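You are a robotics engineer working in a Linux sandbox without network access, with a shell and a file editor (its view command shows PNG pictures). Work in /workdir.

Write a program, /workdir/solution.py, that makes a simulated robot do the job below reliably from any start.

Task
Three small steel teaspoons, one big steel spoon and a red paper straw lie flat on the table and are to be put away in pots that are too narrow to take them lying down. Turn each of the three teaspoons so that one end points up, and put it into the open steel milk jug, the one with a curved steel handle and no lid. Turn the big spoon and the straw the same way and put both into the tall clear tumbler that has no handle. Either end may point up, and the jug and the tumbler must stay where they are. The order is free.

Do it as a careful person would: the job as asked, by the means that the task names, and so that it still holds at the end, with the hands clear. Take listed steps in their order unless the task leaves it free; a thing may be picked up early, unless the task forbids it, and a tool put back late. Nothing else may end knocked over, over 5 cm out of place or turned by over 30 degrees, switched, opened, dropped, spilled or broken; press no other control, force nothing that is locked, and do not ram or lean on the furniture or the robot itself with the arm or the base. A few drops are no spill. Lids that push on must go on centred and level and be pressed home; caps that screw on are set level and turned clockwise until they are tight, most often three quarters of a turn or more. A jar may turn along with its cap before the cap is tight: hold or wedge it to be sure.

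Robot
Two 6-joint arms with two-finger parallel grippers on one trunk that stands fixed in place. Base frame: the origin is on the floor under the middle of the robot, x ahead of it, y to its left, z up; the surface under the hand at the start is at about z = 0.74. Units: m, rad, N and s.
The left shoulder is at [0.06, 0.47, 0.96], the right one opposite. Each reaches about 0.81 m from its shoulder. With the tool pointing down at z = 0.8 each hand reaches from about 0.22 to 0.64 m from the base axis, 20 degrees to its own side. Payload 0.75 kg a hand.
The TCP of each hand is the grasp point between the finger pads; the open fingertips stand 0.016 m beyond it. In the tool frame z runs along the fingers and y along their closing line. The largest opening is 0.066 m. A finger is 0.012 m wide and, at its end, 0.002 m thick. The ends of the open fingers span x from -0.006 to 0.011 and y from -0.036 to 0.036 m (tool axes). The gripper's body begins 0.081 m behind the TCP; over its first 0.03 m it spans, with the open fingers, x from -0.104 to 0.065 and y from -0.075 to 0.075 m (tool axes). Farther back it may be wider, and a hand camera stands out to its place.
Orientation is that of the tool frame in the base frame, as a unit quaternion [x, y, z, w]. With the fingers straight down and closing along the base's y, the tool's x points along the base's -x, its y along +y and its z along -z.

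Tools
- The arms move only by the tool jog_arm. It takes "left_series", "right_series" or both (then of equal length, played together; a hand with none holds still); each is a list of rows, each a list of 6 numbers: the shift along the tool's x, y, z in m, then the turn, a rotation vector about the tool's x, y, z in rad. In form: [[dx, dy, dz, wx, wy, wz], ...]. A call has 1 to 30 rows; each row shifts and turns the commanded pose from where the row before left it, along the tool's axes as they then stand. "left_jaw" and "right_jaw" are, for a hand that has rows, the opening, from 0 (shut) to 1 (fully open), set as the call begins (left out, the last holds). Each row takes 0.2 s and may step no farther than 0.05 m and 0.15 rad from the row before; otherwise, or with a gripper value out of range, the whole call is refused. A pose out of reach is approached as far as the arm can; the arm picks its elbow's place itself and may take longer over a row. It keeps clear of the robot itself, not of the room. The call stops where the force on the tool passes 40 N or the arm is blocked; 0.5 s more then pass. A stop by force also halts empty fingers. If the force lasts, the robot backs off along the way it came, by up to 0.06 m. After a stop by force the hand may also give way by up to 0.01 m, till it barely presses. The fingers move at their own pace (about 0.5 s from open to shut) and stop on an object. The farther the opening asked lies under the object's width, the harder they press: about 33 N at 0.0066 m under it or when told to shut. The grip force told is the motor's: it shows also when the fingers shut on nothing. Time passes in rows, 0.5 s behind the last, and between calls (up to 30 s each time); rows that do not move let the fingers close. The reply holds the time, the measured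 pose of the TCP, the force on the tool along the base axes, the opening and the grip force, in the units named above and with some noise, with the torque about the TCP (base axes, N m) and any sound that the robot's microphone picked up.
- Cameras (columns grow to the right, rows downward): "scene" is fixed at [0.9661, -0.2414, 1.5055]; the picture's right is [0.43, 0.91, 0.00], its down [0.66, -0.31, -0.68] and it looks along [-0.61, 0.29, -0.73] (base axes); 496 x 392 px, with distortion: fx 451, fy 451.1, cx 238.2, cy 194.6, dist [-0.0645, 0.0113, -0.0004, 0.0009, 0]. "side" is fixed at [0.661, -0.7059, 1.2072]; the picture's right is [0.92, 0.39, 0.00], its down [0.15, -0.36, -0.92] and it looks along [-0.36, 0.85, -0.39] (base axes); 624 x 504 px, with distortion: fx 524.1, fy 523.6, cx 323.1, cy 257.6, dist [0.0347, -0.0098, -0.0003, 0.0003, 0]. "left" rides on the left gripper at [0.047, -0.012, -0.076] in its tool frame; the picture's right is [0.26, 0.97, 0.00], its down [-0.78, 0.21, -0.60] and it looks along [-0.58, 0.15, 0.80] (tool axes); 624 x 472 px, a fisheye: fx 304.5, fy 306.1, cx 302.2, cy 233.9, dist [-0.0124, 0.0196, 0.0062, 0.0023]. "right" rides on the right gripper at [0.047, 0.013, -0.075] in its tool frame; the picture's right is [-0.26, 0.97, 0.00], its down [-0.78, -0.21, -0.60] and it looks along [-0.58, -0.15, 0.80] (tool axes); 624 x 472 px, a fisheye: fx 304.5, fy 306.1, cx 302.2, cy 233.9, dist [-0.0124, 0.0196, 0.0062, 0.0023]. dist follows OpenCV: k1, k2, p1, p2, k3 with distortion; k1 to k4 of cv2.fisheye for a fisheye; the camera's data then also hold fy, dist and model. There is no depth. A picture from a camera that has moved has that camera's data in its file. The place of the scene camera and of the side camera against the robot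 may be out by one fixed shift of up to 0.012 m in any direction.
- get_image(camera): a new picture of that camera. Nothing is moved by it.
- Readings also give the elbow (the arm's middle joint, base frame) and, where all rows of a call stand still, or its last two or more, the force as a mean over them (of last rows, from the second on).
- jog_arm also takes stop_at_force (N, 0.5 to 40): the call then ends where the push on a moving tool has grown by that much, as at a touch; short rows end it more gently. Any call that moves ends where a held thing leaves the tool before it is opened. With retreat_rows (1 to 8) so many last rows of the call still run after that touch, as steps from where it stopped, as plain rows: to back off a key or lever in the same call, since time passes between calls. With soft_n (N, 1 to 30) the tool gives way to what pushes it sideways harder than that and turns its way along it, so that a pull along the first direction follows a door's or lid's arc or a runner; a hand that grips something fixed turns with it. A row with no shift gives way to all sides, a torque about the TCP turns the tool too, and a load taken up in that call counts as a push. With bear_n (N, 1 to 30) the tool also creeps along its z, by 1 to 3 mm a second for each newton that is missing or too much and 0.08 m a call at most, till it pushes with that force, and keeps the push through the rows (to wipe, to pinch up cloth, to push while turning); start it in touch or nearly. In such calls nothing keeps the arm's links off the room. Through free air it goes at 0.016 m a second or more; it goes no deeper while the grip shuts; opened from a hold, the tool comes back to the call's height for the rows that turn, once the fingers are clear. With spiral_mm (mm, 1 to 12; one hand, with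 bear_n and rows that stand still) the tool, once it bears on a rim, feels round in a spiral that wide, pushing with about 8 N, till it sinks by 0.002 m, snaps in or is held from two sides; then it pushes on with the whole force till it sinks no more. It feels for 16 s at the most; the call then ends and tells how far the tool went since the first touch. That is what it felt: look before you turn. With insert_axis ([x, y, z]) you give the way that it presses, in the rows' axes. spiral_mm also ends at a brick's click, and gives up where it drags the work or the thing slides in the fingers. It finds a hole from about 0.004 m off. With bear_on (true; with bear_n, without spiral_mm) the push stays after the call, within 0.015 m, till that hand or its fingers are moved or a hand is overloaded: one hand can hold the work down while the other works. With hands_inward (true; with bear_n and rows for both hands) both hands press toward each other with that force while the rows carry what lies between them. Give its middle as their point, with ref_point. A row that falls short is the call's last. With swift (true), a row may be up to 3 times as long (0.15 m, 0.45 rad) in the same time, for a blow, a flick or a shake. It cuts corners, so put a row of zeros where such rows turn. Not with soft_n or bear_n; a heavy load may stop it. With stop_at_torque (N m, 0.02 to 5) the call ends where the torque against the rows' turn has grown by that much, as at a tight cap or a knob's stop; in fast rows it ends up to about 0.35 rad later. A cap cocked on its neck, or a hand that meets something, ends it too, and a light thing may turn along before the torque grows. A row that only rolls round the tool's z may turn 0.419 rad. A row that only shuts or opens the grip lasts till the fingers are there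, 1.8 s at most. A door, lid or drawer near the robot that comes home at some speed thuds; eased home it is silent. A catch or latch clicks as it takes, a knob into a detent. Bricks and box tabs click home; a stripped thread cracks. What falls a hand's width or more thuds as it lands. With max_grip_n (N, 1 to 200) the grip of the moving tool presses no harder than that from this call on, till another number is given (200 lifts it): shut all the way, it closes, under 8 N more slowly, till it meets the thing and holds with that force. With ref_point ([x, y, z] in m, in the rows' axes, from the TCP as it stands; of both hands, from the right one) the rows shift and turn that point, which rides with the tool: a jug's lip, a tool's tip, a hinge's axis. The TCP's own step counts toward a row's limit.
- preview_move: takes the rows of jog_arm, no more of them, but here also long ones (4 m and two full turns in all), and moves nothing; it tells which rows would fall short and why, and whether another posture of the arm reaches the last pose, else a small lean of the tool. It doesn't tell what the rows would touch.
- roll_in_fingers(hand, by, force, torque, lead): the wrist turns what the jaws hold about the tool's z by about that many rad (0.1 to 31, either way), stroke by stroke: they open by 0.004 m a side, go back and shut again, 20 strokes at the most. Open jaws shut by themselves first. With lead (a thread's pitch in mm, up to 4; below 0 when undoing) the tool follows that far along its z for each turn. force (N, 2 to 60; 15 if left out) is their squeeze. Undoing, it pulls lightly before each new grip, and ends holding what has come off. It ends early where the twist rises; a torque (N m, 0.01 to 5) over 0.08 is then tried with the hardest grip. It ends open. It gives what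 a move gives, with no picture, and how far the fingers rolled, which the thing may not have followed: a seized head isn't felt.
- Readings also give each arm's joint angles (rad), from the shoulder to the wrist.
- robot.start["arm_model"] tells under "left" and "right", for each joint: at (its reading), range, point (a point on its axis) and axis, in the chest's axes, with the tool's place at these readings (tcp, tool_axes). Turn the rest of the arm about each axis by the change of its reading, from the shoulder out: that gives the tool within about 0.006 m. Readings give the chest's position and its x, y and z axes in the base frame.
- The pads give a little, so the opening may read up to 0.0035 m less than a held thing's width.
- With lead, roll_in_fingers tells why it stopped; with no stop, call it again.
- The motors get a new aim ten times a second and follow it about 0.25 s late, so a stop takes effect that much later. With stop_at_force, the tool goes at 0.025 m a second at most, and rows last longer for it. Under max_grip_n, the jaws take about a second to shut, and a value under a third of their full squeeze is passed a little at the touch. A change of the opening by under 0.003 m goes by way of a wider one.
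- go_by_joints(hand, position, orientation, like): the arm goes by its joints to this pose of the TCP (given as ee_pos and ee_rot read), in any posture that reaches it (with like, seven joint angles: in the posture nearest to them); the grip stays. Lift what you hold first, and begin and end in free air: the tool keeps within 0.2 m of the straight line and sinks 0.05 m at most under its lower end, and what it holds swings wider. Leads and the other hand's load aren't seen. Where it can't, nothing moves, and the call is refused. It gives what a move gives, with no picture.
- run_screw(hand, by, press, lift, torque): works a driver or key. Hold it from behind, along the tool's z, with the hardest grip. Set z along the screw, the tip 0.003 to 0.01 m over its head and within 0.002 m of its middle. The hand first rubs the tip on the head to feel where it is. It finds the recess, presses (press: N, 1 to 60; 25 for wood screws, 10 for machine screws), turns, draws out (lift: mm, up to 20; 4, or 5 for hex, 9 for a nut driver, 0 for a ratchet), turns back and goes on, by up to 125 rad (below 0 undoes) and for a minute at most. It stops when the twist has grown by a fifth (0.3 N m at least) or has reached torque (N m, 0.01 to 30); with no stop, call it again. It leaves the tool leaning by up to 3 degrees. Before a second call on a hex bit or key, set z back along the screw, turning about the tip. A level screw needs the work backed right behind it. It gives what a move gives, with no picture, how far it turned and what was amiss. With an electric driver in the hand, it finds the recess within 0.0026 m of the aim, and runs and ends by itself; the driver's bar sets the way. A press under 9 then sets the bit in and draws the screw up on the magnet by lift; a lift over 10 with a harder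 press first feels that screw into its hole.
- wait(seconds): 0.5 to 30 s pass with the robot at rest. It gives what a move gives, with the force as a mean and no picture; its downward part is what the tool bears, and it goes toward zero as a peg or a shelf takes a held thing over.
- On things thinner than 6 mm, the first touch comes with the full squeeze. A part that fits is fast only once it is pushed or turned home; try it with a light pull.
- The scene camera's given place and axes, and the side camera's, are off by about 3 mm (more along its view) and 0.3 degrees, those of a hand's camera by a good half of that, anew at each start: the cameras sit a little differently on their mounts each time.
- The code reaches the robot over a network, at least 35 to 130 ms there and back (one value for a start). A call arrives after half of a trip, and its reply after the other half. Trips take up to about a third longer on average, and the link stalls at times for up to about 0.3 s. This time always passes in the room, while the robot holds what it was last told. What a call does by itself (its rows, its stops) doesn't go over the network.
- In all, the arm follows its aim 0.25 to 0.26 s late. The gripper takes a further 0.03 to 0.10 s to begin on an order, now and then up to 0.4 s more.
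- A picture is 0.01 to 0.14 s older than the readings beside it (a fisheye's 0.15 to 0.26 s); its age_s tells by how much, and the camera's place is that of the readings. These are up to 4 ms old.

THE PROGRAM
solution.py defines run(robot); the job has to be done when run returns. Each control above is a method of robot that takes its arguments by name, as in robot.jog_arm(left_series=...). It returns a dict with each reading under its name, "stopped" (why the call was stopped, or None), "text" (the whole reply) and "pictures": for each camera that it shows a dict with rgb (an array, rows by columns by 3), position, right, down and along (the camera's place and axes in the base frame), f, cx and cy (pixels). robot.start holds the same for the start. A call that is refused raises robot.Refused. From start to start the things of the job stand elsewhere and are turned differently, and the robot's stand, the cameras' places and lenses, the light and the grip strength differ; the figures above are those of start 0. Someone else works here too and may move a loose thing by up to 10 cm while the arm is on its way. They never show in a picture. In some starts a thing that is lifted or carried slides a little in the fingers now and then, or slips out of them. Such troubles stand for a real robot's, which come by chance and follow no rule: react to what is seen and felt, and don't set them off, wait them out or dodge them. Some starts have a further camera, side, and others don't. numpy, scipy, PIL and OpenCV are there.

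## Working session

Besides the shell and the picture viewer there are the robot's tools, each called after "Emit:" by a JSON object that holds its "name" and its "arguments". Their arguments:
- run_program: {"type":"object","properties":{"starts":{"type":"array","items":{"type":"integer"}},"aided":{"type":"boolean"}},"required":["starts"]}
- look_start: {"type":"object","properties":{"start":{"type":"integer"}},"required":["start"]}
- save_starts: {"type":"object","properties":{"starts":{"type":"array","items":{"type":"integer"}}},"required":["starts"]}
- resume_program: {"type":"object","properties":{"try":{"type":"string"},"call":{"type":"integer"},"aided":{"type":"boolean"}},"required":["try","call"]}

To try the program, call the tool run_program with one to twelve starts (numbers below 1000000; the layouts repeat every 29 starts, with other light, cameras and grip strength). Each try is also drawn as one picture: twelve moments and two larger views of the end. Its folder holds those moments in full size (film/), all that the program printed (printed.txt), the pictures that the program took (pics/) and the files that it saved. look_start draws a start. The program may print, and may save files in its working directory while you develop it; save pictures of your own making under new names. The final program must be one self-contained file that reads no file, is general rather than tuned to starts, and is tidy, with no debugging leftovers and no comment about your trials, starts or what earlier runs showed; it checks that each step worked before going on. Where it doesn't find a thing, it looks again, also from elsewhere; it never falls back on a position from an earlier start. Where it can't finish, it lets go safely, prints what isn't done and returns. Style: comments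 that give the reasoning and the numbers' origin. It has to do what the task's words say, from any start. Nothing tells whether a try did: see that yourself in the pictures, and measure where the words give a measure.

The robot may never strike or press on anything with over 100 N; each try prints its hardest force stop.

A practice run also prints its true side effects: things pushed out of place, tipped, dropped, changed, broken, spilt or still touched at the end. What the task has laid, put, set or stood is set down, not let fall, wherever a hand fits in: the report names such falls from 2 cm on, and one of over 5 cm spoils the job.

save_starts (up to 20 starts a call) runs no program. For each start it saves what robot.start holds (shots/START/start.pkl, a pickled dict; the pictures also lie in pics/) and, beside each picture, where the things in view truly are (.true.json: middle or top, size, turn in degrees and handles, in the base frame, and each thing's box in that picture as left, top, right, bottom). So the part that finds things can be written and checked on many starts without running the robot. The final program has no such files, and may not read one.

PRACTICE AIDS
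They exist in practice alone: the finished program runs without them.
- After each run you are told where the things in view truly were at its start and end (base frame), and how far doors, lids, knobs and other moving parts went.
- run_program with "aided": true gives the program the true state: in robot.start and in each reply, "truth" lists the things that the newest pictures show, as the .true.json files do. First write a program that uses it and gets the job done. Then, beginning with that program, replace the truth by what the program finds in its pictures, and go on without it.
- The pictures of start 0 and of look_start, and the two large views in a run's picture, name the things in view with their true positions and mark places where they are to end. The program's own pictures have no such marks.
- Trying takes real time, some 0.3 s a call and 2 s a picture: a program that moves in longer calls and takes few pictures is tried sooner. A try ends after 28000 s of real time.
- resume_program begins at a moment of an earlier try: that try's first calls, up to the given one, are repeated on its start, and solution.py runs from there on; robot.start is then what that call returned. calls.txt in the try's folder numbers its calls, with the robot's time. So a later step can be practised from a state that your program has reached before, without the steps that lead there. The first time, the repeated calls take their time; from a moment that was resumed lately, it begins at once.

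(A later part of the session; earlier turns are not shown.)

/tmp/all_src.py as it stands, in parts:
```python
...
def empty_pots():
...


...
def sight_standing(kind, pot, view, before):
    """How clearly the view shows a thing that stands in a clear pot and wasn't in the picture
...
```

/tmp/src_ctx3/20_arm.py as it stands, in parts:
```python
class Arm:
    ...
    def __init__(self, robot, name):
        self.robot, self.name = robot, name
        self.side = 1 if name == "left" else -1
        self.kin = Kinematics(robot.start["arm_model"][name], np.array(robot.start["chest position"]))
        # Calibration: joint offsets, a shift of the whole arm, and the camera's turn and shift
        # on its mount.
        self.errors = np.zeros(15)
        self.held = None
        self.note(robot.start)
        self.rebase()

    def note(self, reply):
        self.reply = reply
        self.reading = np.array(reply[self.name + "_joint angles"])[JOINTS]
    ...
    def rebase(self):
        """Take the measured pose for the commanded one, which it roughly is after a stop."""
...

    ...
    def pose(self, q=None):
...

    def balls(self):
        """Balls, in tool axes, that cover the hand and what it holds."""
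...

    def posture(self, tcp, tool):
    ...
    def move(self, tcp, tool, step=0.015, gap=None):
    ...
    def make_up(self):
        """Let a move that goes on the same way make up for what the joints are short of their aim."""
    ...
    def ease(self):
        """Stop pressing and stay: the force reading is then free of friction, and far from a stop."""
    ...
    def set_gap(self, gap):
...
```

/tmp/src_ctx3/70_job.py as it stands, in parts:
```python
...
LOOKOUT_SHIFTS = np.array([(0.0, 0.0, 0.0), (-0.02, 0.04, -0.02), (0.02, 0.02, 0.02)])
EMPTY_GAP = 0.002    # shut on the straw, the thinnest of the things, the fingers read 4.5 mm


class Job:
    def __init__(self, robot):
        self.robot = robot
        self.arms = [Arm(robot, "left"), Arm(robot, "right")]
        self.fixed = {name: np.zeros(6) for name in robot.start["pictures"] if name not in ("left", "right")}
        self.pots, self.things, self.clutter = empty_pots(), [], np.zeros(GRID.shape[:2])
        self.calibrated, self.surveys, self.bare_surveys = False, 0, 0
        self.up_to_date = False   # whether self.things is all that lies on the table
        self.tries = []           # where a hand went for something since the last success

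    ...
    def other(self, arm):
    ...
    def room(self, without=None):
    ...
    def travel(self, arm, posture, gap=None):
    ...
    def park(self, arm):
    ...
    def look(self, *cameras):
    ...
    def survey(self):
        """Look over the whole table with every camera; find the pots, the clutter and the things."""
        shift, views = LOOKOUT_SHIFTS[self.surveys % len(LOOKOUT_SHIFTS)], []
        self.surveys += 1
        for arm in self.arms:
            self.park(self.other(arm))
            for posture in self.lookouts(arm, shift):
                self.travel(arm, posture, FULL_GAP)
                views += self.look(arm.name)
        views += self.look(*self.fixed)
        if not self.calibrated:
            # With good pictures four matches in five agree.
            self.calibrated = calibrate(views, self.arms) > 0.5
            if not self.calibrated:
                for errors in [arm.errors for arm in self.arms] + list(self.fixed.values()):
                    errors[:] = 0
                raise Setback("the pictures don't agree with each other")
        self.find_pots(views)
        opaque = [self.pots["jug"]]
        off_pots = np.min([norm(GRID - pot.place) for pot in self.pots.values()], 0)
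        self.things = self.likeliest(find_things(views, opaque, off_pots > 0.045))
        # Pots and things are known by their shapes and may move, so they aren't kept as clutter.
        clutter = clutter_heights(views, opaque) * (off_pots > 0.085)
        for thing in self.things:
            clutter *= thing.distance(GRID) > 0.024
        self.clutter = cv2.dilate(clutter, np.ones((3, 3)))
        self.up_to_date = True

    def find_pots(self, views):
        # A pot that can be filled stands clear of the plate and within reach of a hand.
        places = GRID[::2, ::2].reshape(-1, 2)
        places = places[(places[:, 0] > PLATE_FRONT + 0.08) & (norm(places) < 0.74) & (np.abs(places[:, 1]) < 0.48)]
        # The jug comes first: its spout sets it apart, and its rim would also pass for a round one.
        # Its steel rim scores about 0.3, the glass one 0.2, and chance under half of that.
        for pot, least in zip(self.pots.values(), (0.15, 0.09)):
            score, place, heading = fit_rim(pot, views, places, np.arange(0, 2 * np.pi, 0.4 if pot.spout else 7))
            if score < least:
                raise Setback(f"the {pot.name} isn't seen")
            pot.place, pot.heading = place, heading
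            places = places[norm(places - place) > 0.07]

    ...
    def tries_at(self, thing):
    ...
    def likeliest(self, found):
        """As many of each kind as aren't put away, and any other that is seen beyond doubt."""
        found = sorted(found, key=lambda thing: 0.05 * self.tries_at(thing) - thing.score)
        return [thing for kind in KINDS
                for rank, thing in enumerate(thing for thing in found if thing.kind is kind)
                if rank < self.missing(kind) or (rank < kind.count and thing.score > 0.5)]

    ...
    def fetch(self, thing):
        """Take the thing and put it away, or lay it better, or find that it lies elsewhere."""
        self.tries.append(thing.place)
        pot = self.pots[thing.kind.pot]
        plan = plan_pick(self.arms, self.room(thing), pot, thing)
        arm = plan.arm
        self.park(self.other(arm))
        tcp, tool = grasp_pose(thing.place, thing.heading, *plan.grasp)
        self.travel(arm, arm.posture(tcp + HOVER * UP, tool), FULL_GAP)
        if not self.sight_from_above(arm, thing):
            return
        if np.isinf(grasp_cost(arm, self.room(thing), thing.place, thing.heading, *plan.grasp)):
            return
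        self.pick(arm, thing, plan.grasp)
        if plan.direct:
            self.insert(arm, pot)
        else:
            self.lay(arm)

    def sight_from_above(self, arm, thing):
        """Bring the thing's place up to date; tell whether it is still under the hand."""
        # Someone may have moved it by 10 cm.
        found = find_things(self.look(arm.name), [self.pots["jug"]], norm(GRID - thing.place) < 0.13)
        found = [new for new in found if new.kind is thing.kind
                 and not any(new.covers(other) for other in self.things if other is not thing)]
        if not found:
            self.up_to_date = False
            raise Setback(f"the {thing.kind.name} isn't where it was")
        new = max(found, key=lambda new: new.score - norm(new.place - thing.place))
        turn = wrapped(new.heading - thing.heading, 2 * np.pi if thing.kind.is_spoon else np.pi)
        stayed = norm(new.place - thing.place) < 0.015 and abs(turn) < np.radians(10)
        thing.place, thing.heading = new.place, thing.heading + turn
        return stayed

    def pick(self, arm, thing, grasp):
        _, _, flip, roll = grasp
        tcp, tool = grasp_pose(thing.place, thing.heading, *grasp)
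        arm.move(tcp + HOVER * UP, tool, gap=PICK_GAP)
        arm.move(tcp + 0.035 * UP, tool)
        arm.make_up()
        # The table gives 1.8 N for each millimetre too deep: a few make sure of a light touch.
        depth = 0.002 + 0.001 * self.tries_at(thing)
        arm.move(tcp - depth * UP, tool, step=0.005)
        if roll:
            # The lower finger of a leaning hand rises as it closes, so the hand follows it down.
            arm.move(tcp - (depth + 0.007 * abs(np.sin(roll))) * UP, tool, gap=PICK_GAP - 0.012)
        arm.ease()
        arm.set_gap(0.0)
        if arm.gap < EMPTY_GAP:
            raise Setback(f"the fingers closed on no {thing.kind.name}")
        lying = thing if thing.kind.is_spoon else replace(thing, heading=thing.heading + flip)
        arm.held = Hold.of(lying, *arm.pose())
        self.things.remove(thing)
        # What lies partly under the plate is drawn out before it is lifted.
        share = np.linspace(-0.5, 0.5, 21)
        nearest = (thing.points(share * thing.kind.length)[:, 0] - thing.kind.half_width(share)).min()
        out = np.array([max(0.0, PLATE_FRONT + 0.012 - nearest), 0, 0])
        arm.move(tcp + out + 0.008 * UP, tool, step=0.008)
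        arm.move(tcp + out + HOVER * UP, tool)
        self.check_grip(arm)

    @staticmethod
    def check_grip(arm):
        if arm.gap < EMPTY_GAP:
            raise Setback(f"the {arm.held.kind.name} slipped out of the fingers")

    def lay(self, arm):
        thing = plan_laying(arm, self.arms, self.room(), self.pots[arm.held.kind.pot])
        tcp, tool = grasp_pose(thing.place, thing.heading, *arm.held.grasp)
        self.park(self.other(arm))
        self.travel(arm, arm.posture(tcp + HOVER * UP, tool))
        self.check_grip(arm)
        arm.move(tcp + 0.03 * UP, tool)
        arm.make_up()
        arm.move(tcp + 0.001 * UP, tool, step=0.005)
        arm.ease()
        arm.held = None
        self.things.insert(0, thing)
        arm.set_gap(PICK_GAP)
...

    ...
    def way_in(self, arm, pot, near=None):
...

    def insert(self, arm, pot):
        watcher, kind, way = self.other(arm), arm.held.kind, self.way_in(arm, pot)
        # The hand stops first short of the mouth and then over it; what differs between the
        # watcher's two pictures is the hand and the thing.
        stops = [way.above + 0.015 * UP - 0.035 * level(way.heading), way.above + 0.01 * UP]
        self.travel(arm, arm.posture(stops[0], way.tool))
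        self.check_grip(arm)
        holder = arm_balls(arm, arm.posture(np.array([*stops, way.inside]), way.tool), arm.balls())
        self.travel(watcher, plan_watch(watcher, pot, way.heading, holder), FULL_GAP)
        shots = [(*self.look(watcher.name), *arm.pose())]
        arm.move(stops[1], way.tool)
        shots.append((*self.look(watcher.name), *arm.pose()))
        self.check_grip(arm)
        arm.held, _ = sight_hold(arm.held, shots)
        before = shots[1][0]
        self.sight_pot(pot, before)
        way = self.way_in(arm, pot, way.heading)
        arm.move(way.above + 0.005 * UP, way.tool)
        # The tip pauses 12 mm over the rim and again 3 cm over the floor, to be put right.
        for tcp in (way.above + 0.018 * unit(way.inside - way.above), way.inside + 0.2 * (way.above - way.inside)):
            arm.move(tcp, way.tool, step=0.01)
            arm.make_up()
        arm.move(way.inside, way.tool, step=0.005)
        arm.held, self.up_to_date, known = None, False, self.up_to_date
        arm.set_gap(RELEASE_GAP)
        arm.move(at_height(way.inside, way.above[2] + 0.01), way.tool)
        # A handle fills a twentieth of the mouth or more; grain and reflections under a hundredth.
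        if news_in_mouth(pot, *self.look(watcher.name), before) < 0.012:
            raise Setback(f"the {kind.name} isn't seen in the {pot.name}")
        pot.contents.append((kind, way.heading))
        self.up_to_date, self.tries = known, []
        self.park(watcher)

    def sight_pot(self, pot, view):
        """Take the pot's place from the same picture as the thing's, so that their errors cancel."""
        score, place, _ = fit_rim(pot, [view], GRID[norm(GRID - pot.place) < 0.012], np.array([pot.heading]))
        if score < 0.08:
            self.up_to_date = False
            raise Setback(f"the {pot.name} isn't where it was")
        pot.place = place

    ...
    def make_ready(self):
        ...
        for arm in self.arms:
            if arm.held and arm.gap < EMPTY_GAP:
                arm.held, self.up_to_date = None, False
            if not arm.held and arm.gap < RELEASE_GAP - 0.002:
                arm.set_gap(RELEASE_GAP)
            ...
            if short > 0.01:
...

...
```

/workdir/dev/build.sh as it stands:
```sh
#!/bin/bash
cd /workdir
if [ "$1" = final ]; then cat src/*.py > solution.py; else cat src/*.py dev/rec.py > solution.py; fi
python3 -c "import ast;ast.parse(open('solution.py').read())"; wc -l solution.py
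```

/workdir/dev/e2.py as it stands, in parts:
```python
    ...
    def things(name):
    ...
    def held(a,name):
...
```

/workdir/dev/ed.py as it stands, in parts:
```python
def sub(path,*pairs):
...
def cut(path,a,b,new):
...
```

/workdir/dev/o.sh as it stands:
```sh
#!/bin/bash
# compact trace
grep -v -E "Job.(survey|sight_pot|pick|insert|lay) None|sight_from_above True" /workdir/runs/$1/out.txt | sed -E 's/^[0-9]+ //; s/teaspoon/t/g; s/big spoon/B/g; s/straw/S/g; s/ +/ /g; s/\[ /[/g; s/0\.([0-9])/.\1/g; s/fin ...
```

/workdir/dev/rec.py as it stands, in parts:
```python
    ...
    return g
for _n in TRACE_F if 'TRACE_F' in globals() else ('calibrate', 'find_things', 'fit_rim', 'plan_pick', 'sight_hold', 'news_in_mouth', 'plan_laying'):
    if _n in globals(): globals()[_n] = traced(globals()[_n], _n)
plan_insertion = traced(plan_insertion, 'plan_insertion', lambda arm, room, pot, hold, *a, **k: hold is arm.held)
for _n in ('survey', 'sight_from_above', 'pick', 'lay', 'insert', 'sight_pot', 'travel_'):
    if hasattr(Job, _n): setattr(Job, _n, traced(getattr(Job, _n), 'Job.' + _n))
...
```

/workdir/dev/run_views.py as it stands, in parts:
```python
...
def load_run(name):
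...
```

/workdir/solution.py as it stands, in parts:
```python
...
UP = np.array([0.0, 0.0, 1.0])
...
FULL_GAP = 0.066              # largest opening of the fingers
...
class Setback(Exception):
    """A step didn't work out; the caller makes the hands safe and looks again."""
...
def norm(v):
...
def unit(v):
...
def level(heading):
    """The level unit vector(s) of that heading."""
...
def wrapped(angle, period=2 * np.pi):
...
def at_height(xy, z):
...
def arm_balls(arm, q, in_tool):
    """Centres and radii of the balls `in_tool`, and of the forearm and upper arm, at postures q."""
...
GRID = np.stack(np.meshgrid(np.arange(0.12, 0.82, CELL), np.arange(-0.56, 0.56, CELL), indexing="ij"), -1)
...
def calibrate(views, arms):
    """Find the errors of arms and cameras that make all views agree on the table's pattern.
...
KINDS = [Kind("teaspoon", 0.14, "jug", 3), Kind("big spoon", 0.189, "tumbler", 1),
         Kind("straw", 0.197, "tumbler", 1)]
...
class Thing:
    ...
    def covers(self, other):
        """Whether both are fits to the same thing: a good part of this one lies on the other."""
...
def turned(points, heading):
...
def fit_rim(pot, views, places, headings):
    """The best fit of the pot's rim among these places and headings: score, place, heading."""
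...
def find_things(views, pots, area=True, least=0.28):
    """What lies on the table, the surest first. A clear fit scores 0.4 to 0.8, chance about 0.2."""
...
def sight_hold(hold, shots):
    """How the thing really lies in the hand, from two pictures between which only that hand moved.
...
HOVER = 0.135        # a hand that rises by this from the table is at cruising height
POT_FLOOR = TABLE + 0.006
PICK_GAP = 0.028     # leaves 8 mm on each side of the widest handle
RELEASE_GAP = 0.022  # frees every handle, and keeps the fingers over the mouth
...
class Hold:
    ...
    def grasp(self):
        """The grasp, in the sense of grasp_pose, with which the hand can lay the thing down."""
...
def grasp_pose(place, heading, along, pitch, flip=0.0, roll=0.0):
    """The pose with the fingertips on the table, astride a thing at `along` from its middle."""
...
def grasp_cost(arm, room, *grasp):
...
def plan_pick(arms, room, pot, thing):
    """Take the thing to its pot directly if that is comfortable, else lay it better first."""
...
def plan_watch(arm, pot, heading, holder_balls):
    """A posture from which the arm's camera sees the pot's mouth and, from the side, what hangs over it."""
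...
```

```bash
cd /workdir; export OMP_NUM_THREADS=1; python3 - <<'E'
import sys; sys.path.insert(0,'dev')
from ed import *
p='src/20_arm.py'
sub(p,('''                self.rebase()
                raise Setback(''','''                self.rebase()
                if "left the tool" in (self.reply["stopped"] or ""):
                    self.held = None
                raise Setback('''))
p='src/70_job.py'
sub(p,('''self.calibrated, self.surveys, self.bare_surveys = False, 0, 0''','''self.surveys, self.bare_surveys = 0, 0'''),
('''EMPTY_GAP = 0.002    # shut on the straw, the thinnest of the things, the fingers read 4.5 mm
''','''EMPTY_GAP = 0.002    # shut on the straw, the thinnest of the things, the fingers read 4.5 mm
# Ways down a pot (ahead and aside of the planned one) that pass beside what is already in it.
SIDESTEPS = np.array([(0.0, 0.0), (0.005, 0.01), (0.005, -0.01), (-0.01, 0.0)])
'''))
cut(p,'''        if not self.calibrated:
''','''        self.find_pots(views)''','''        errors = [arm.errors for arm in self.arms] + list(self.fixed.values())
        earlier = [values.copy() for values in errors]
        # With good pictures four matches in five agree.
        if calibrate(views, self.arms) < 0.5:
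            for values, old in zip(errors, earlier):
                values[:] = old
            raise Setback("the pictures don't agree with each other")
''')
sub(p,('find_things(views, opaque, off_pots > 0.045))','find_things(views, opaque, off_pots > 0.045, KINDS, 0.3))'),
('''            score, place, heading = fit_rim(pot, views, places, np.arange(0, 2 * np.pi, 0.4 if pot.spout else 7))
            if score < least:
''','''            headings = np.arange(0, 2 * np.pi, 0.4 if pot.spout else 7)
            score, place, heading = fit_rim(pot, views, places, headings)
            if pot.place is not None and norm(place - pot.place) > 0.02:
                # Handles blur a rim, so a pot counts as moved only if it shows clearly better elsewhere.
                here = fit_rim(pot, views, GRID[norm(GRID - pot.place) < 0.015], headings)
                if here[0] > 0.6 * score:
                    score, place, heading = here
            if score < least:
'''),
('thing.score > 0.5)]','thing.score > 0.4)]'))
cut(p,'''        arm = plan.arm
''','''    def pick(''','''        arm = plan.arm
        self.park(self.other(arm))
        # With the thing's middle 4 cm ahead of upright fingers, the hand's camera sees all of it.
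        flip = plan.grasp[2]
        lookouts = [self.hover(arm, thing, grasp) for grasp in ((-0.04 * np.cos(flip), 0.0, flip), plan.grasp)]
        self.travel(arm, lookouts[int(np.isnan(lookouts[0]).any())], FULL_GAP)
        if not self.sight_from_above(arm, thing):
            return
        if np.isinf(grasp_cost(arm, self.room(thing), thing.place, thing.heading, *plan.grasp)):
            plan = plan_pick([arm], self.room(thing), pot, thing)
        self.travel(arm, self.hover(arm, thing, plan.grasp), PICK_GAP)
        self.pick(arm, thing, plan.grasp)
        if plan.direct:
            self.insert(arm, pot)
        else:
            self.lay(arm)

    @staticmethod
    def hover(arm, thing, grasp):
        tcp, tool = grasp_pose(thing.place, thing.heading, *grasp)
        return arm.posture(tcp + HOVER * UP, tool)

    def sight_from_above(self, arm, thing):
        """Bring the thing's place up to date; tell whether it is still under the hand."""
        def turn(new):
            return wrapped(new.heading - thing.heading, 2 * np.pi if thing.kind.is_spoon else np.pi)

        def stayed(new):
            return norm(new.place - thing.place) < 0.015 and abs(turn(new)) < np.radians(10)

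        # Someone may have moved it by 10 cm. A faint fit, as in glare, does only where it is expected.
        found = find_things(self.look(arm.name), [self.pots["jug"]], norm(GRID - thing.place) < 0.13, [thing.kind], 0.24)
        found = [new for new in found if (stayed(new) or new.score > 0.4)
                 and not any(new.covers(other) for other in self.things if other is not thing)]
        if not found:
            self.up_to_date = False
            raise Setback(f"the {thing.kind.name} isn't where it was")
        new = max(found, key=lambda new: new.score - norm(new.place - thing.place))
        under_hand = stayed(new)
        thing.place, thing.heading = new.place, thing.heading + turn(new)
        return under_hand

''')
sub(p,('''        arm.move(tcp + HOVER * UP, tool, gap=PICK_GAP)
        arm.move(tcp + 0.035 * UP, tool)
''','''        arm.move(tcp + 0.035 * UP, tool, gap=PICK_GAP)
'''),
('''        depth = 0.002 + 0.001 * self.tries_at(thing)''','''        depth = 0.002 + 0.001 * min(self.tries_at(thing), 3)'''),
('''        self.things.remove(thing)
''','''        self.things.remove(thing)
        # Till it is put away or laid down, the thing may end up anywhere.
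        self.up_to_date = False
'''),
('''        self.check_grip(arm)

    @staticmethod
    def check_grip(arm):
        if arm.gap < EMPTY_GAP:
            raise Setback(f"the {arm.held.kind.name} slipped out of the fingers")
''',''),
('''        self.travel(arm, arm.posture(tcp + HOVER * UP, tool))
        self.check_grip(arm)
''','''        self.travel(arm, self.hover(arm, thing, arm.held.grasp))
'''),
('''        if plan.direct:
            self.insert(arm, pot)
        else:
            self.lay(arm)
''','''        if plan.direct:
            self.insert(arm, pot)
        else:
            self.lay(arm)
        self.up_to_date = True
'''))
cut(p,'''    def insert(''','''    def sight_pot(''','''    def insert(self, arm, pot):
        """Hang the held thing over the pot, see with the other hand how it hangs, and put it in."""
        watcher, kind, way = self.other(arm), arm.held.kind, self.way_in(arm, pot)
        # The hand stops first short of the mouth and then over it; what differs between the
        # watcher's two pictures is the hand and the thing.
        stops = [way.above + 0.015 * UP - 0.035 * level(way.heading), way.above + 0.01 * UP]
        self.travel(arm, arm.posture(stops[0], way.tool))
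        holder = arm_balls(arm, arm.posture(np.array([*stops, way.inside]), way.tool), arm.balls())
        self.travel(watcher, plan_watch(watcher, pot, way.heading, holder), FULL_GAP)
        shots = [(*self.look(watcher.name), *arm.pose())]
        arm.move(stops[1], way.tool)
        shots.append((*self.look(watcher.name), *arm.pose()))
        hold, score = sight_hold(arm.held, shots)
        # A hanging thing scores about 0.75, and reaches well beyond what the fingers alone show.
        if score < 0.45 or norm(hold.tip) < 0.04:
            raise Setback(f"the {kind.name} isn't seen in the fingers")
        arm.held, before = hold, shots[1][0]
        self.sight_pot(pot, before)
        way = self.way_in(arm, pot, way.heading)
        self.lower_into(arm, pot, way)
        arm.held = None
        arm.set_gap(RELEASE_GAP)
        arm.move(at_height(arm.pose()[0], way.above[2] + 0.01), way.tool)
        # In the steel jug one handle can't be told from the next; there the closing survey
        # has to show that nothing fell beside it.
        if pot.name == "tumbler" and sight_standing(kind, pot, *self.look(watcher.name), before) < 0.72:
            raise Setback(f"the {kind.name} isn't seen in the {pot.name}")
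        pot.contents.append((kind, way.heading))
        self.tries = []
        self.park(watcher)

    @staticmethod
    def lower_into(arm, pot, way):
        """Lower the held thing till it can be let go, feeling for what is in its way."""
        hold = arm.held
        # Nothing is let go more than 4 cm over the floor, or so high that it could topple out.
        highest = min(POT_FLOOR + 0.042, pot.rim - hold.kind.safe_depth)
        for sidestep in at_height(turned(SIDESTEPS, way.heading), 0.0):
            # Coming from above, the hand lets its friction settle and is put right 12 mm over the rim.
            entry = way.above + 0.018 * unit(way.inside - way.above) + sidestep
            arm.move(way.above + 0.005 * UP + sidestep, way.tool)
            arm.move(entry, way.tool, step=0.01)
            arm.make_up()
            for share in np.linspace(0, 1, int(norm(way.inside - entry) / 0.015) + 2)[1:]:
                aim = entry + share * (way.inside + sidestep - entry)
                arm.move(aim, way.tool, step=0.008)
                # A free hand keeps within 3 mm of its aim. Each millimetre short presses with 0.5 N.
                if arm.pose()[0][2] > aim[2] + 0.006:
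                    arm.ease()
                    break
            else:
                return
            tcp, tool = arm.pose()
            if (tcp + tool @ hold.tip)[2] < highest:
                return
            arm.move(way.above + sidestep, way.tool)
        raise Setback(f"the {hold.kind.name} finds no way down the {pot.name}")

''')
sub(p,('''            self.up_to_date = False
            raise Setback(f"the {pot.name} isn't where it was")''','''            raise Setback(f"the {pot.name} isn't where it was")'''),
('''            if arm.held and arm.gap < EMPTY_GAP:
                arm.held, self.up_to_date = None, False
''',''))
sub('dev/rec.py',("'news_in_mouth'","'sight_standing'"),("'sight_pot', 'travel_'","'sight_pot'"))
sub('dev/o.sh',("news_in_mouth/news","sight_standing/stand"))
E
sed -n '/def make_ready/,$p' src/70_job.py; dev/build.sh; python3 -m pyflakes solution.py 2>/dev/null | head
```

```text
    def make_ready(self):
        """Bring both hands into free air and empty them, whatever they were in the middle of."""
        for arm in self.arms:
            if not arm.held and arm.gap < RELEASE_GAP - 0.002:
                arm.set_gap(RELEASE_GAP)
            centres, radii = arm_balls(arm, arm.q, arm.balls())
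            short = CRUISE - (centres[:, 2] - radii).min()
            if short > 0.01:
                arm.in_step = False
                arm.rise(short + 0.015)
            if not arm.in_step:
                arm.take_over()
        for arm in self.arms:
            if arm.held:
                self.lay(arm)

    def undone(self):
        return [f"{self.missing(kind)} x {kind.name} not seen to go into the {kind.pot}"
                for kind in KINDS if self.missing(kind) > 0] + [f"a {thing.kind.name} lies on the table"
                                                                for thing in self.things]

    def attempt(self, step):
        try:
            self.make_ready()
            step()
        except (Setback, self.robot.Refused) as setback:
            print(setback)

    def to_fetch(self):
        """What lies on the table. After two tries the others go first, after five it is given up."""
        return sorted((thing for thing in self.things if self.tries_at(thing) < 5),
                      key=lambda thing: self.tries_at(thing) // 2)

    def advance(self):
        if self.up_to_date and self.to_fetch():
            self.fetch(self.to_fetch()[0])
        else:
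            self.survey()
            self.bare_surveys = 0 if self.to_fetch() else self.bare_surveys + 1

    def work(self):
        """Fetch thing after thing till a survey shows none left; if one is missing, till three do."""
        for _ in range(40):
            self.attempt(self.advance)
            if self.bare_surveys >= (3 if self.undone() else 1):
                break
        for arm in self.arms:
            self.attempt(lambda: self.park(arm))
        print("Not done: " + "; ".join(self.undone()) if self.undone() else "All five things are put away.")


def run(robot):
    Job(robot).work()
1600 solution.py
```

```bash
cd /workdir; sed -i 's/KINDS, 0.3))/KINDS, 0.33))/' src/70_job.py; dev/build.sh; cat > dev/t_dry.py <<'E'
"""survey logic on logged views: later surveys with recalibration"""
import sys; sys.path.insert(0,'/workdir/dev')
from run_views import *
from t_find import true_pot,err
name,a,b=sys.argv[1],int(sys.argv[2]),int(sys.argv[3])
arms,V,S=load_run(name); W=[V[k] for k in V if isinstance(k,int) and a<=k<b]; T=[t for v in W for t in v.truth]
J=Job.__new__(Job); J.pots=empty_pots(); f=fit_rim
def fit_rim_(*a):
    r=f(*a); print('  rim %.2f'%r[0],r[1]); return r
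import off; off.fit_rim=fit_rim_
J.find_pots(W); t=time.time(); print('cal',calibrate(W,arms),time.time()-t); J.find_pots(W); t=time.time()
print([(x.kind.name,round(x.score,2),x.place) for x in find_things(W,[J.pots['jug']],np.min([norm(GRID-p.place) for p in J.pots.values()],0)>.045,KINDS,0.2)],time.time()-t)
E
export OMP_NUM_THREADS=1; grep "Job.survey" runs/009_start9/out.txt runs/009_start11/out.txt | cut -c1-60 | head -20; timeout 500 python3 dev/t_dry.py 009_start26 381 424
```

```text
1600 solution.py
runs/009_start9/out.txt:3 45 Job.survey None
runs/009_start9/out.txt:97 140 Job.survey None
runs/009_start9/out.txt:166 209 Job.survey None
runs/009_start9/out.txt:261 303 Job.survey None
runs/009_start9/out.txt:303 345 Job.survey None
runs/009_start9/out.txt:345 388 Job.survey None
runs/009_start11/out.txt:3 45 Job.survey None
runs/009_start11/out.txt:97 140 Job.survey None
runs/009_start11/out.txt:144 186 Job.survey None
runs/009_start11/out.txt:190 231 Job.survey None
runs/009_start11/out.txt:278 320 Job.survey None
runs/009_start11/out.txt:324 366 Job.survey None
runs/009_start11/out.txt:370 411 Job.survey None
runs/009_start11/out.txt:414 456 Job.survey None
runs/009_start11/out.txt:456 499 Job.survey None
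runs/009_start11/out.txt:499 541 Job.survey None
  rim 0.18 [0.518 0.103]
  rim 0.18 [ 0.557 -0.037]
cal 0.9191994069681245 18.431426763534546
  rim 0.24 [0.517 0.103]
  rim 0.22 [ 0.557 -0.038]
[('big spoon', 0.66, array([0.203, 0.028])), ('teaspoon', 0.25, array([ 0.654, -0.468])), ('teaspoon', 0.24, array([0.501, 0.427])), ('teaspoon', 0.24, array([ 0.63 , -0.459])), ('teaspoon', 0.23, array([ 0.678, -0.461])), ('teaspoon', 0.23, array([0.523, 0.357])), ('big spoon', 0.22, array([ 0.175, -0.096]))] 13.027122259140015
```

Emit:
{"name": "run_program", "arguments": {"starts": [0,9,11,26,27,5], "aided": true}}

```text
start 0: the program ran to its end; ended at 991 s after 473 calls; force stops 0; side effects: none; picture: runs/010_start0/film.png
truly, at the start (base frame, m): teaspoon middle [0.381, -0.025, 0.747], turned -176.0 degrees; steel milk jug middle [0.605, 0.108, 0.796], turned 116.0 degrees; teaspoon middle [0.377, 0.102, 0.747], turned 24.0 degrees; teaspoon middle [0.412, 0.302, 0.747], turned 61.0 degrees; dessert spoon middle [0.34, -0.096, 0.749], turned 176.0 degrees; tall tumbler middle [0.628, -0.042, 0.798], turned 97.0 degrees; paper straw middle [0.496, -0.194, 0.743], turned 15.0 degrees; frother switch middle [0.525, -0.36, 0.769], slid to 0.0 (shut 0.0, open 0.008); battery milk frother middle [0.525, -0.349, 0.753], turned -90.0 degrees
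truly, at the end (base frame, m): teaspoon middle [0.628, 0.086, 0.812], turned 172.0 degrees; steel milk jug middle [0.606, 0.108, 0.796], turned 116.0 degrees; teaspoon middle [0.618, 0.09, 0.809], turned 174.0 degrees; teaspoon middle [0.626, 0.093, 0.811], turned 175.0 degrees; dessert spoon middle [0.649, -0.043, 0.832], turned -174.0 degrees; tall tumbler middle [0.628, -0.042, 0.798], turned 97.0 degrees; paper straw middle [0.634, -0.018, 0.84], turned -132.0 degrees; frother switch middle [0.525, -0.36, 0.769], slid to 0.0 (shut 0.0, open 0.008); battery milk frother middle [0.525, -0.349, 0.753], turned -90.0 degrees; frother whisk middle [0.525, -0.48, 0.753], turned to -0.0 degrees (shut 0.0, open 360.0)
truly, parts that move: frother switch slides from 0 (shut) to 8 (open) mm: 0 at the start, 0 to 0 on the way, 0 at the end; frother whisk turns from 0 (shut) to 360 (open) degrees: -0 at the start, -0 to -0 on the way, -0 at the end; moka pot lid turns from 0 (shut) to 112 (open) degrees: -0 at the start, -0 to -0 on the way, -0 at the end; hot plate dial turns from -170 (shut) to 0 (open) degrees: -170 at the start, -170 to -170 on the way, -170 at the end
the left arm stopped: stopped in row 8 (left hand): the held thing left the tool; the commanded pose is now the measured one
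the left arm stopped: stopped in row 9 (left hand): the held thing left the tool; the commanded pose is now the measured one
the left arm stopped: stopped in row 9 (left hand): the held thing left the tool; the commanded pose is now the measured one
the straw isn't where it was
All five things are put away.

start 9: the program ran to its end; ended at 549 s after 273 calls; force stops 0; side effects: none; picture: runs/010_start9/film.png
truly, at the start (base frame, m): teaspoon middle [0.32, -0.04, 0.747], turned 0.0 degrees; steel milk jug middle [0.478, 0.03, 0.795], turned 0.0 degrees; teaspoon middle [0.329, 0.038, 0.747], turned -28.0 degrees; teaspoon middle [0.406, 0.212, 0.747], turned 107.0 degrees; dessert spoon middle [0.278, -0.134, 0.749], turned 0.0 degrees; tall tumbler middle [0.556, -0.127, 0.798], turned 7.0 degrees; paper straw middle [0.357, -0.242, 0.743], turned -14.0 degrees; frother switch middle [0.475, -0.41, 0.769], slid to 0.0 (shut 0.0, open 0.008); battery milk frother middle [0.475, -0.399, 0.753], turned -90.0 degrees; espresso cup middle [0.63, -0.27, 0.768], turned -120.0 degrees; coffee funnel basket middle [0.692, 0.254, 0.8], turned -33.0 degrees
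truly, at the end (base frame, m): teaspoon middle [0.455, 0.017, 0.81], turned 96.0 degrees; steel milk jug middle [0.478, 0.03, 0.795], turned 0.0 degrees; teaspoon middle [0.459, 0.026, 0.809], turned 94.0 degrees; teaspoon middle [0.46, 0.014, 0.811], turned 101.0 degrees; dessert spoon middle [0.56, -0.106, 0.832], turned -114.0 degrees; tall tumbler middle [0.556, -0.127, 0.798], turned 7.0 degrees; paper straw middle [0.576, -0.107, 0.843], turned 55.0 degrees; frother switch middle [0.475, -0.41, 0.769], slid to 0.0 (shut 0.0, open 0.008); battery milk frother middle [0.475, -0.399, 0.753], turned -90.0 degrees; frother whisk middle [0.475, -0.53, 0.753], turned to -0.0 degrees (shut 0.0, open 360.0); jar lid middle [0.681, 0.358, 0.863], turned 8.0 degrees
truly, parts that move: frother switch slides from 0 (shut) to 8 (open) mm: 0 at the start, 0 to 0 on the way, 0 at the end; frother whisk turns from 0 (shut) to 360 (open) degrees: -0 at the start, -0 to -0 on the way, -0 at the end; moka pot lid turns from 0 (shut) to 112 (open) degrees: -0 at the start, -0 to -0 on the way, -0 at the end; hot plate dial turns from -170 (shut) to 0 (open) degrees: -170 at the start, -170 to -170 on the way, -170 at the end
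the fingers closed on no teaspoon
All five things are put away.

start 11: the program ran to its end; ended at 497 s after 255 calls; force stops 0; side effects: none; picture: runs/010_start11/film.png
truly, at the start (base frame, m): teaspoon middle [0.329, 0.012, 0.747], turned -2.0 degrees; steel milk jug middle [0.478, 0.08, 0.795], turned 0.0 degrees; teaspoon middle [0.301, 0.08, 0.747], turned 13.0 degrees; teaspoon middle [0.339, 0.213, 0.747], turned -44.0 degrees; dessert spoon middle [0.242, -0.101, 0.749], turned 14.0 degrees; tall tumbler middle [0.488, -0.054, 0.798], turned -156.0 degrees; paper straw middle [0.334, -0.272, 0.743], turned -29.0 degrees
truly, at the end (base frame, m): teaspoon middle [0.461, 0.09, 0.806], turned 164.0 degrees; steel milk jug middle [0.478, 0.08, 0.795], turned 0.0 degrees; teaspoon middle [0.466, 0.067, 0.809], turned 178.0 degrees; teaspoon middle [0.473, 0.074, 0.81], turned -179.0 degrees; dessert spoon middle [0.509, -0.053, 0.832], turned -168.0 degrees; tall tumbler middle [0.488, -0.054, 0.798], turned -156.0 degrees; paper straw middle [0.509, -0.04, 0.838], turned 0.0 degrees; frother switch middle [0.475, -0.36, 0.769], slid to 0.0 (shut 0.0, open 0.008); battery milk frother middle [0.475, -0.349, 0.753], turned -90.0 degrees; frother whisk middle [0.475, -0.48, 0.753], turned to -0.0 degrees (shut 0.0, open 360.0); jar lid middle [0.681, 0.408, 0.863], turned 8.0 degrees
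truly, parts that move: frother switch slides from 0 (shut) to 8 (open) mm: 0 at the start, 0 to 0 on the way, 0 at the end; frother whisk turns from 0 (shut) to 360 (open) degrees: -0 at the start, -0 to -0 on the way, -0 at the end; moka pot lid turns from 0 (shut) to 112 (open) degrees: -0 at the start, -0 to -0 on the way, -0 at the end; hot plate dial turns from -170 (shut) to 0 (open) degrees: -170 at the start, -170 to -170 on the way, -170 at the end
All five things are put away.

start 26: the program ran to its end; ended at 704 s after 342 calls; force stops 0; side effects: none; picture: runs/010_start26/film.png
truly, at the start (base frame, m): teaspoon middle [0.343, 0.033, 0.747], turned -13.0 degrees; steel milk jug middle [0.503, 0.112, 0.795], turned 145.0 degrees; teaspoon middle [0.303, 0.169, 0.747], turned -176.0 degrees; teaspoon middle [0.277, 0.243, 0.747], turned 24.0 degrees; dessert spoon middle [0.205, 0.025, 0.749], turned -94.0 degrees; tall tumbler middle [0.558, -0.041, 0.798], turned -36.0 degrees; paper straw middle [0.423, -0.2, 0.743], turned 175.0 degrees; frother switch middle [0.475, -0.31, 0.769], slid to 0.0 (shut 0.0, open 0.008); battery milk frother middle [0.475, -0.299, 0.753], turned -90.0 degrees; coffee funnel basket middle [0.692, 0.354, 0.8], turned -33.0 degrees; jar lid middle [0.681, 0.458, 0.863], turned 8.0 degrees; espresso cup middle [0.63, -0.17, 0.768], turned -120.0 degrees; wooden grounds cup middle [0.687, 0.351, 0.778], turned -70.0 degrees; coffee bean jar middle [0.681, 0.458, 0.805], turned 8.0 degrees
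truly, at the end (base frame, m): teaspoon middle [0.526, 0.089, 0.81], turned 118.0 degrees; steel milk jug middle [0.503, 0.112, 0.795], turned 145.0 degrees; teaspoon middle [0.522, 0.099, 0.81], turned 99.0 degrees; dessert spoon middle [0.567, -0.023, 0.831], turned -122.0 degrees; tall tumbler middle [0.558, -0.041, 0.798], turned -36.0 degrees; paper straw middle [0.55, -0.02, 0.837], turned 129.0 degrees; frother switch middle [0.475, -0.31, 0.769], slid to 0.0 (shut 0.0, open 0.008); frother whisk middle [0.475, -0.43, 0.753], turned to -0.0 degrees (shut 0.0, open 360.0); battery milk frother middle [0.475, -0.299, 0.753], turned -90.0 degrees
truly, parts that move: frother switch slides from 0 (shut) to 8 (open) mm: 0 at the start, 0 to 0 on the way, 0 at the end; frother whisk turns from 0 (shut) to 360 (open) degrees: -0 at the start, -0 to -0 on the way, -0 at the end; moka pot lid turns from 0 (shut) to 112 (open) degrees: -0 at the start, -0 to -0 on the way, -0 at the end; hot plate dial turns from -170 (shut) to 0 (open) degrees: -170 at the start, -170 to -170 on the way, -170 at the end
the fingers closed on no teaspoon
the teaspoon can't be stood in the jug from this grip
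All five things are put away.

start 27: the program ran to its end; ended at 656 s after 330 calls; force stops 0; side effects: none; picture: runs/010_start27/film.png
truly, at the start (base frame, m): teaspoon middle [0.347, 0.019, 0.747], turned 148.0 degrees; steel milk jug middle [0.514, 0.054, 0.795], turned 27.0 degrees; teaspoon middle [0.31, 0.1, 0.747], turned 0.0 degrees; teaspoon middle [0.335, 0.24, 0.747], turned -78.0 degrees; dessert spoon middle [0.214, -0.115, 0.749], turned 73.0 degrees; tall tumbler middle [0.472, -0.103, 0.798], turned -118.0 degrees; paper straw middle [0.348, -0.289, 0.743], turned 101.0 degrees; frother switch middle [0.475, -0.36, 0.769], slid to 0.0 (shut 0.0, open 0.008); battery milk frother middle [0.475, -0.349, 0.753], turned -90.0 degrees; espresso cup middle [0.63, -0.22, 0.768], turned -120.0 degrees; frother whisk middle [0.475, -0.48, 0.753], turned to -0.0 degrees (shut 0.0, open 360.0)
truly, at the end (base frame, m): teaspoon middle [0.498, 0.042, 0.807], turned 125.0 degrees; steel milk jug middle [0.514, 0.054, 0.795], turned 27.0 degrees; teaspoon middle [0.493, 0.047, 0.805], turned 87.0 degrees; teaspoon middle [0.502, 0.034, 0.81], turned 95.0 degrees; dessert spoon middle [0.496, -0.106, 0.838], turned -175.0 degrees; tall tumbler middle [0.472, -0.103, 0.798], turned -118.0 degrees; paper straw middle [0.496, -0.098, 0.841], turned -13.0 degrees; frother switch middle [0.475, -0.36, 0.769], slid to 0.0 (shut 0.0, open 0.008); battery milk frother middle [0.475, -0.349, 0.753], turned -90.0 degrees; frother whisk middle [0.475, -0.48, 0.753], turned to -0.0 degrees (shut 0.0, open 360.0); jar lid middle [0.681, 0.408, 0.863], turned 8.0 degrees
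truly, parts that move: frother switch slides from 0 (shut) to 8 (open) mm: 0 at the start, 0 to 0 on the way, 0 at the end; frother whisk turns from 0 (shut) to 360 (open) degrees: -0 at the start, -0 to -0 on the way, -0 at the end; moka pot lid turns from 0 (shut) to 112 (open) degrees: -0 at the start, -0 to -0 on the way, -0 at the end; hot plate dial turns from -170 (shut) to 0 (open) degrees: -170 at the start, -170 to -170 on the way, -170 at the end
the fingers closed on no teaspoon
the left arm stopped: stopped in row 1 (left hand): the held thing left the tool; the commanded pose is now the measured one
All five things are put away.

start 5: the program ran to its end; ended at 1502 s after 676 calls; force stops 0; side effects: none; picture: runs/010_start5/film.png
truly, at the start (base frame, m): teaspoon middle [0.299, 0.014, 0.747], turned 168.0 degrees; steel milk jug middle [0.558, 0.036, 0.796], turned 0.0 degrees; teaspoon middle [0.259, 0.098, 0.747], turned 0.0 degrees; teaspoon middle [0.237, 0.192, 0.747], turned -38.0 degrees; dessert spoon middle [0.274, -0.089, 0.749], turned -154.0 degrees; tall tumbler middle [0.503, -0.07, 0.798], turned 162.0 degrees; paper straw middle [0.29, -0.232, 0.743], turned 24.0 degrees; frother switch middle [0.475, -0.36, 0.769], slid to 0.0 (shut 0.0, open 0.008); battery milk frother middle [0.475, -0.349, 0.753], turned -90.0 degrees; espresso cup middle [0.63, -0.22, 0.768], turned -120.0 degrees
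truly, at the end (base frame, m): teaspoon middle [0.554, 0.035, 0.811], turned -156.0 degrees; steel milk jug middle [0.558, 0.036, 0.796], turned 0.0 degrees; teaspoon middle [0.538, 0.041, 0.806], turned 161.0 degrees; teaspoon middle [0.547, 0.032, 0.809], turned 170.0 degrees; dessert spoon middle [0.524, -0.067, 0.832], turned -166.0 degrees; tall tumbler middle [0.503, -0.07, 0.798], turned 162.0 degrees; paper straw middle [0.29, -0.232, 0.743], turned 24.0 degrees; frother switch middle [0.475, -0.36, 0.769], slid to 0.0 (shut 0.0, open 0.008); battery milk frother middle [0.475, -0.349, 0.753], turned -90.0 degrees; frother whisk middle [0.475, -0.48, 0.753], turned to -0.0 degrees (shut 0.0, open 360.0); jar lid middle [0.681, 0.408, 0.863], turned 8.0 degrees
truly, parts that move: frother switch slides from 0 (shut) to 8 (open) mm: 0 at the start, 0 to 0 on the way, 0 at the end; frother whisk turns from 0 (shut) to 360 (open) degrees: -0 at the start, -0 to -0 on the way, -0 at the end; moka pot lid turns from 0 (shut) to 112 (open) degrees: -0 at the start, -0 to -0 on the way, -0 at the end; hot plate dial turns from -170 (shut) to 0 (open) degrees: -170 at the start, -170 to -170 on the way, -170 at the end
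the teaspoon can't be stood in the jug from this grip
the straw isn't where it was
the straw isn't where it was
the straw isn't where it was
the straw isn't where it was
the straw isn't where it was
the straw isn't where it was
the straw isn't where it was
Not done: 1 x straw not seen to go into the tumbler; a straw lies on the table
```

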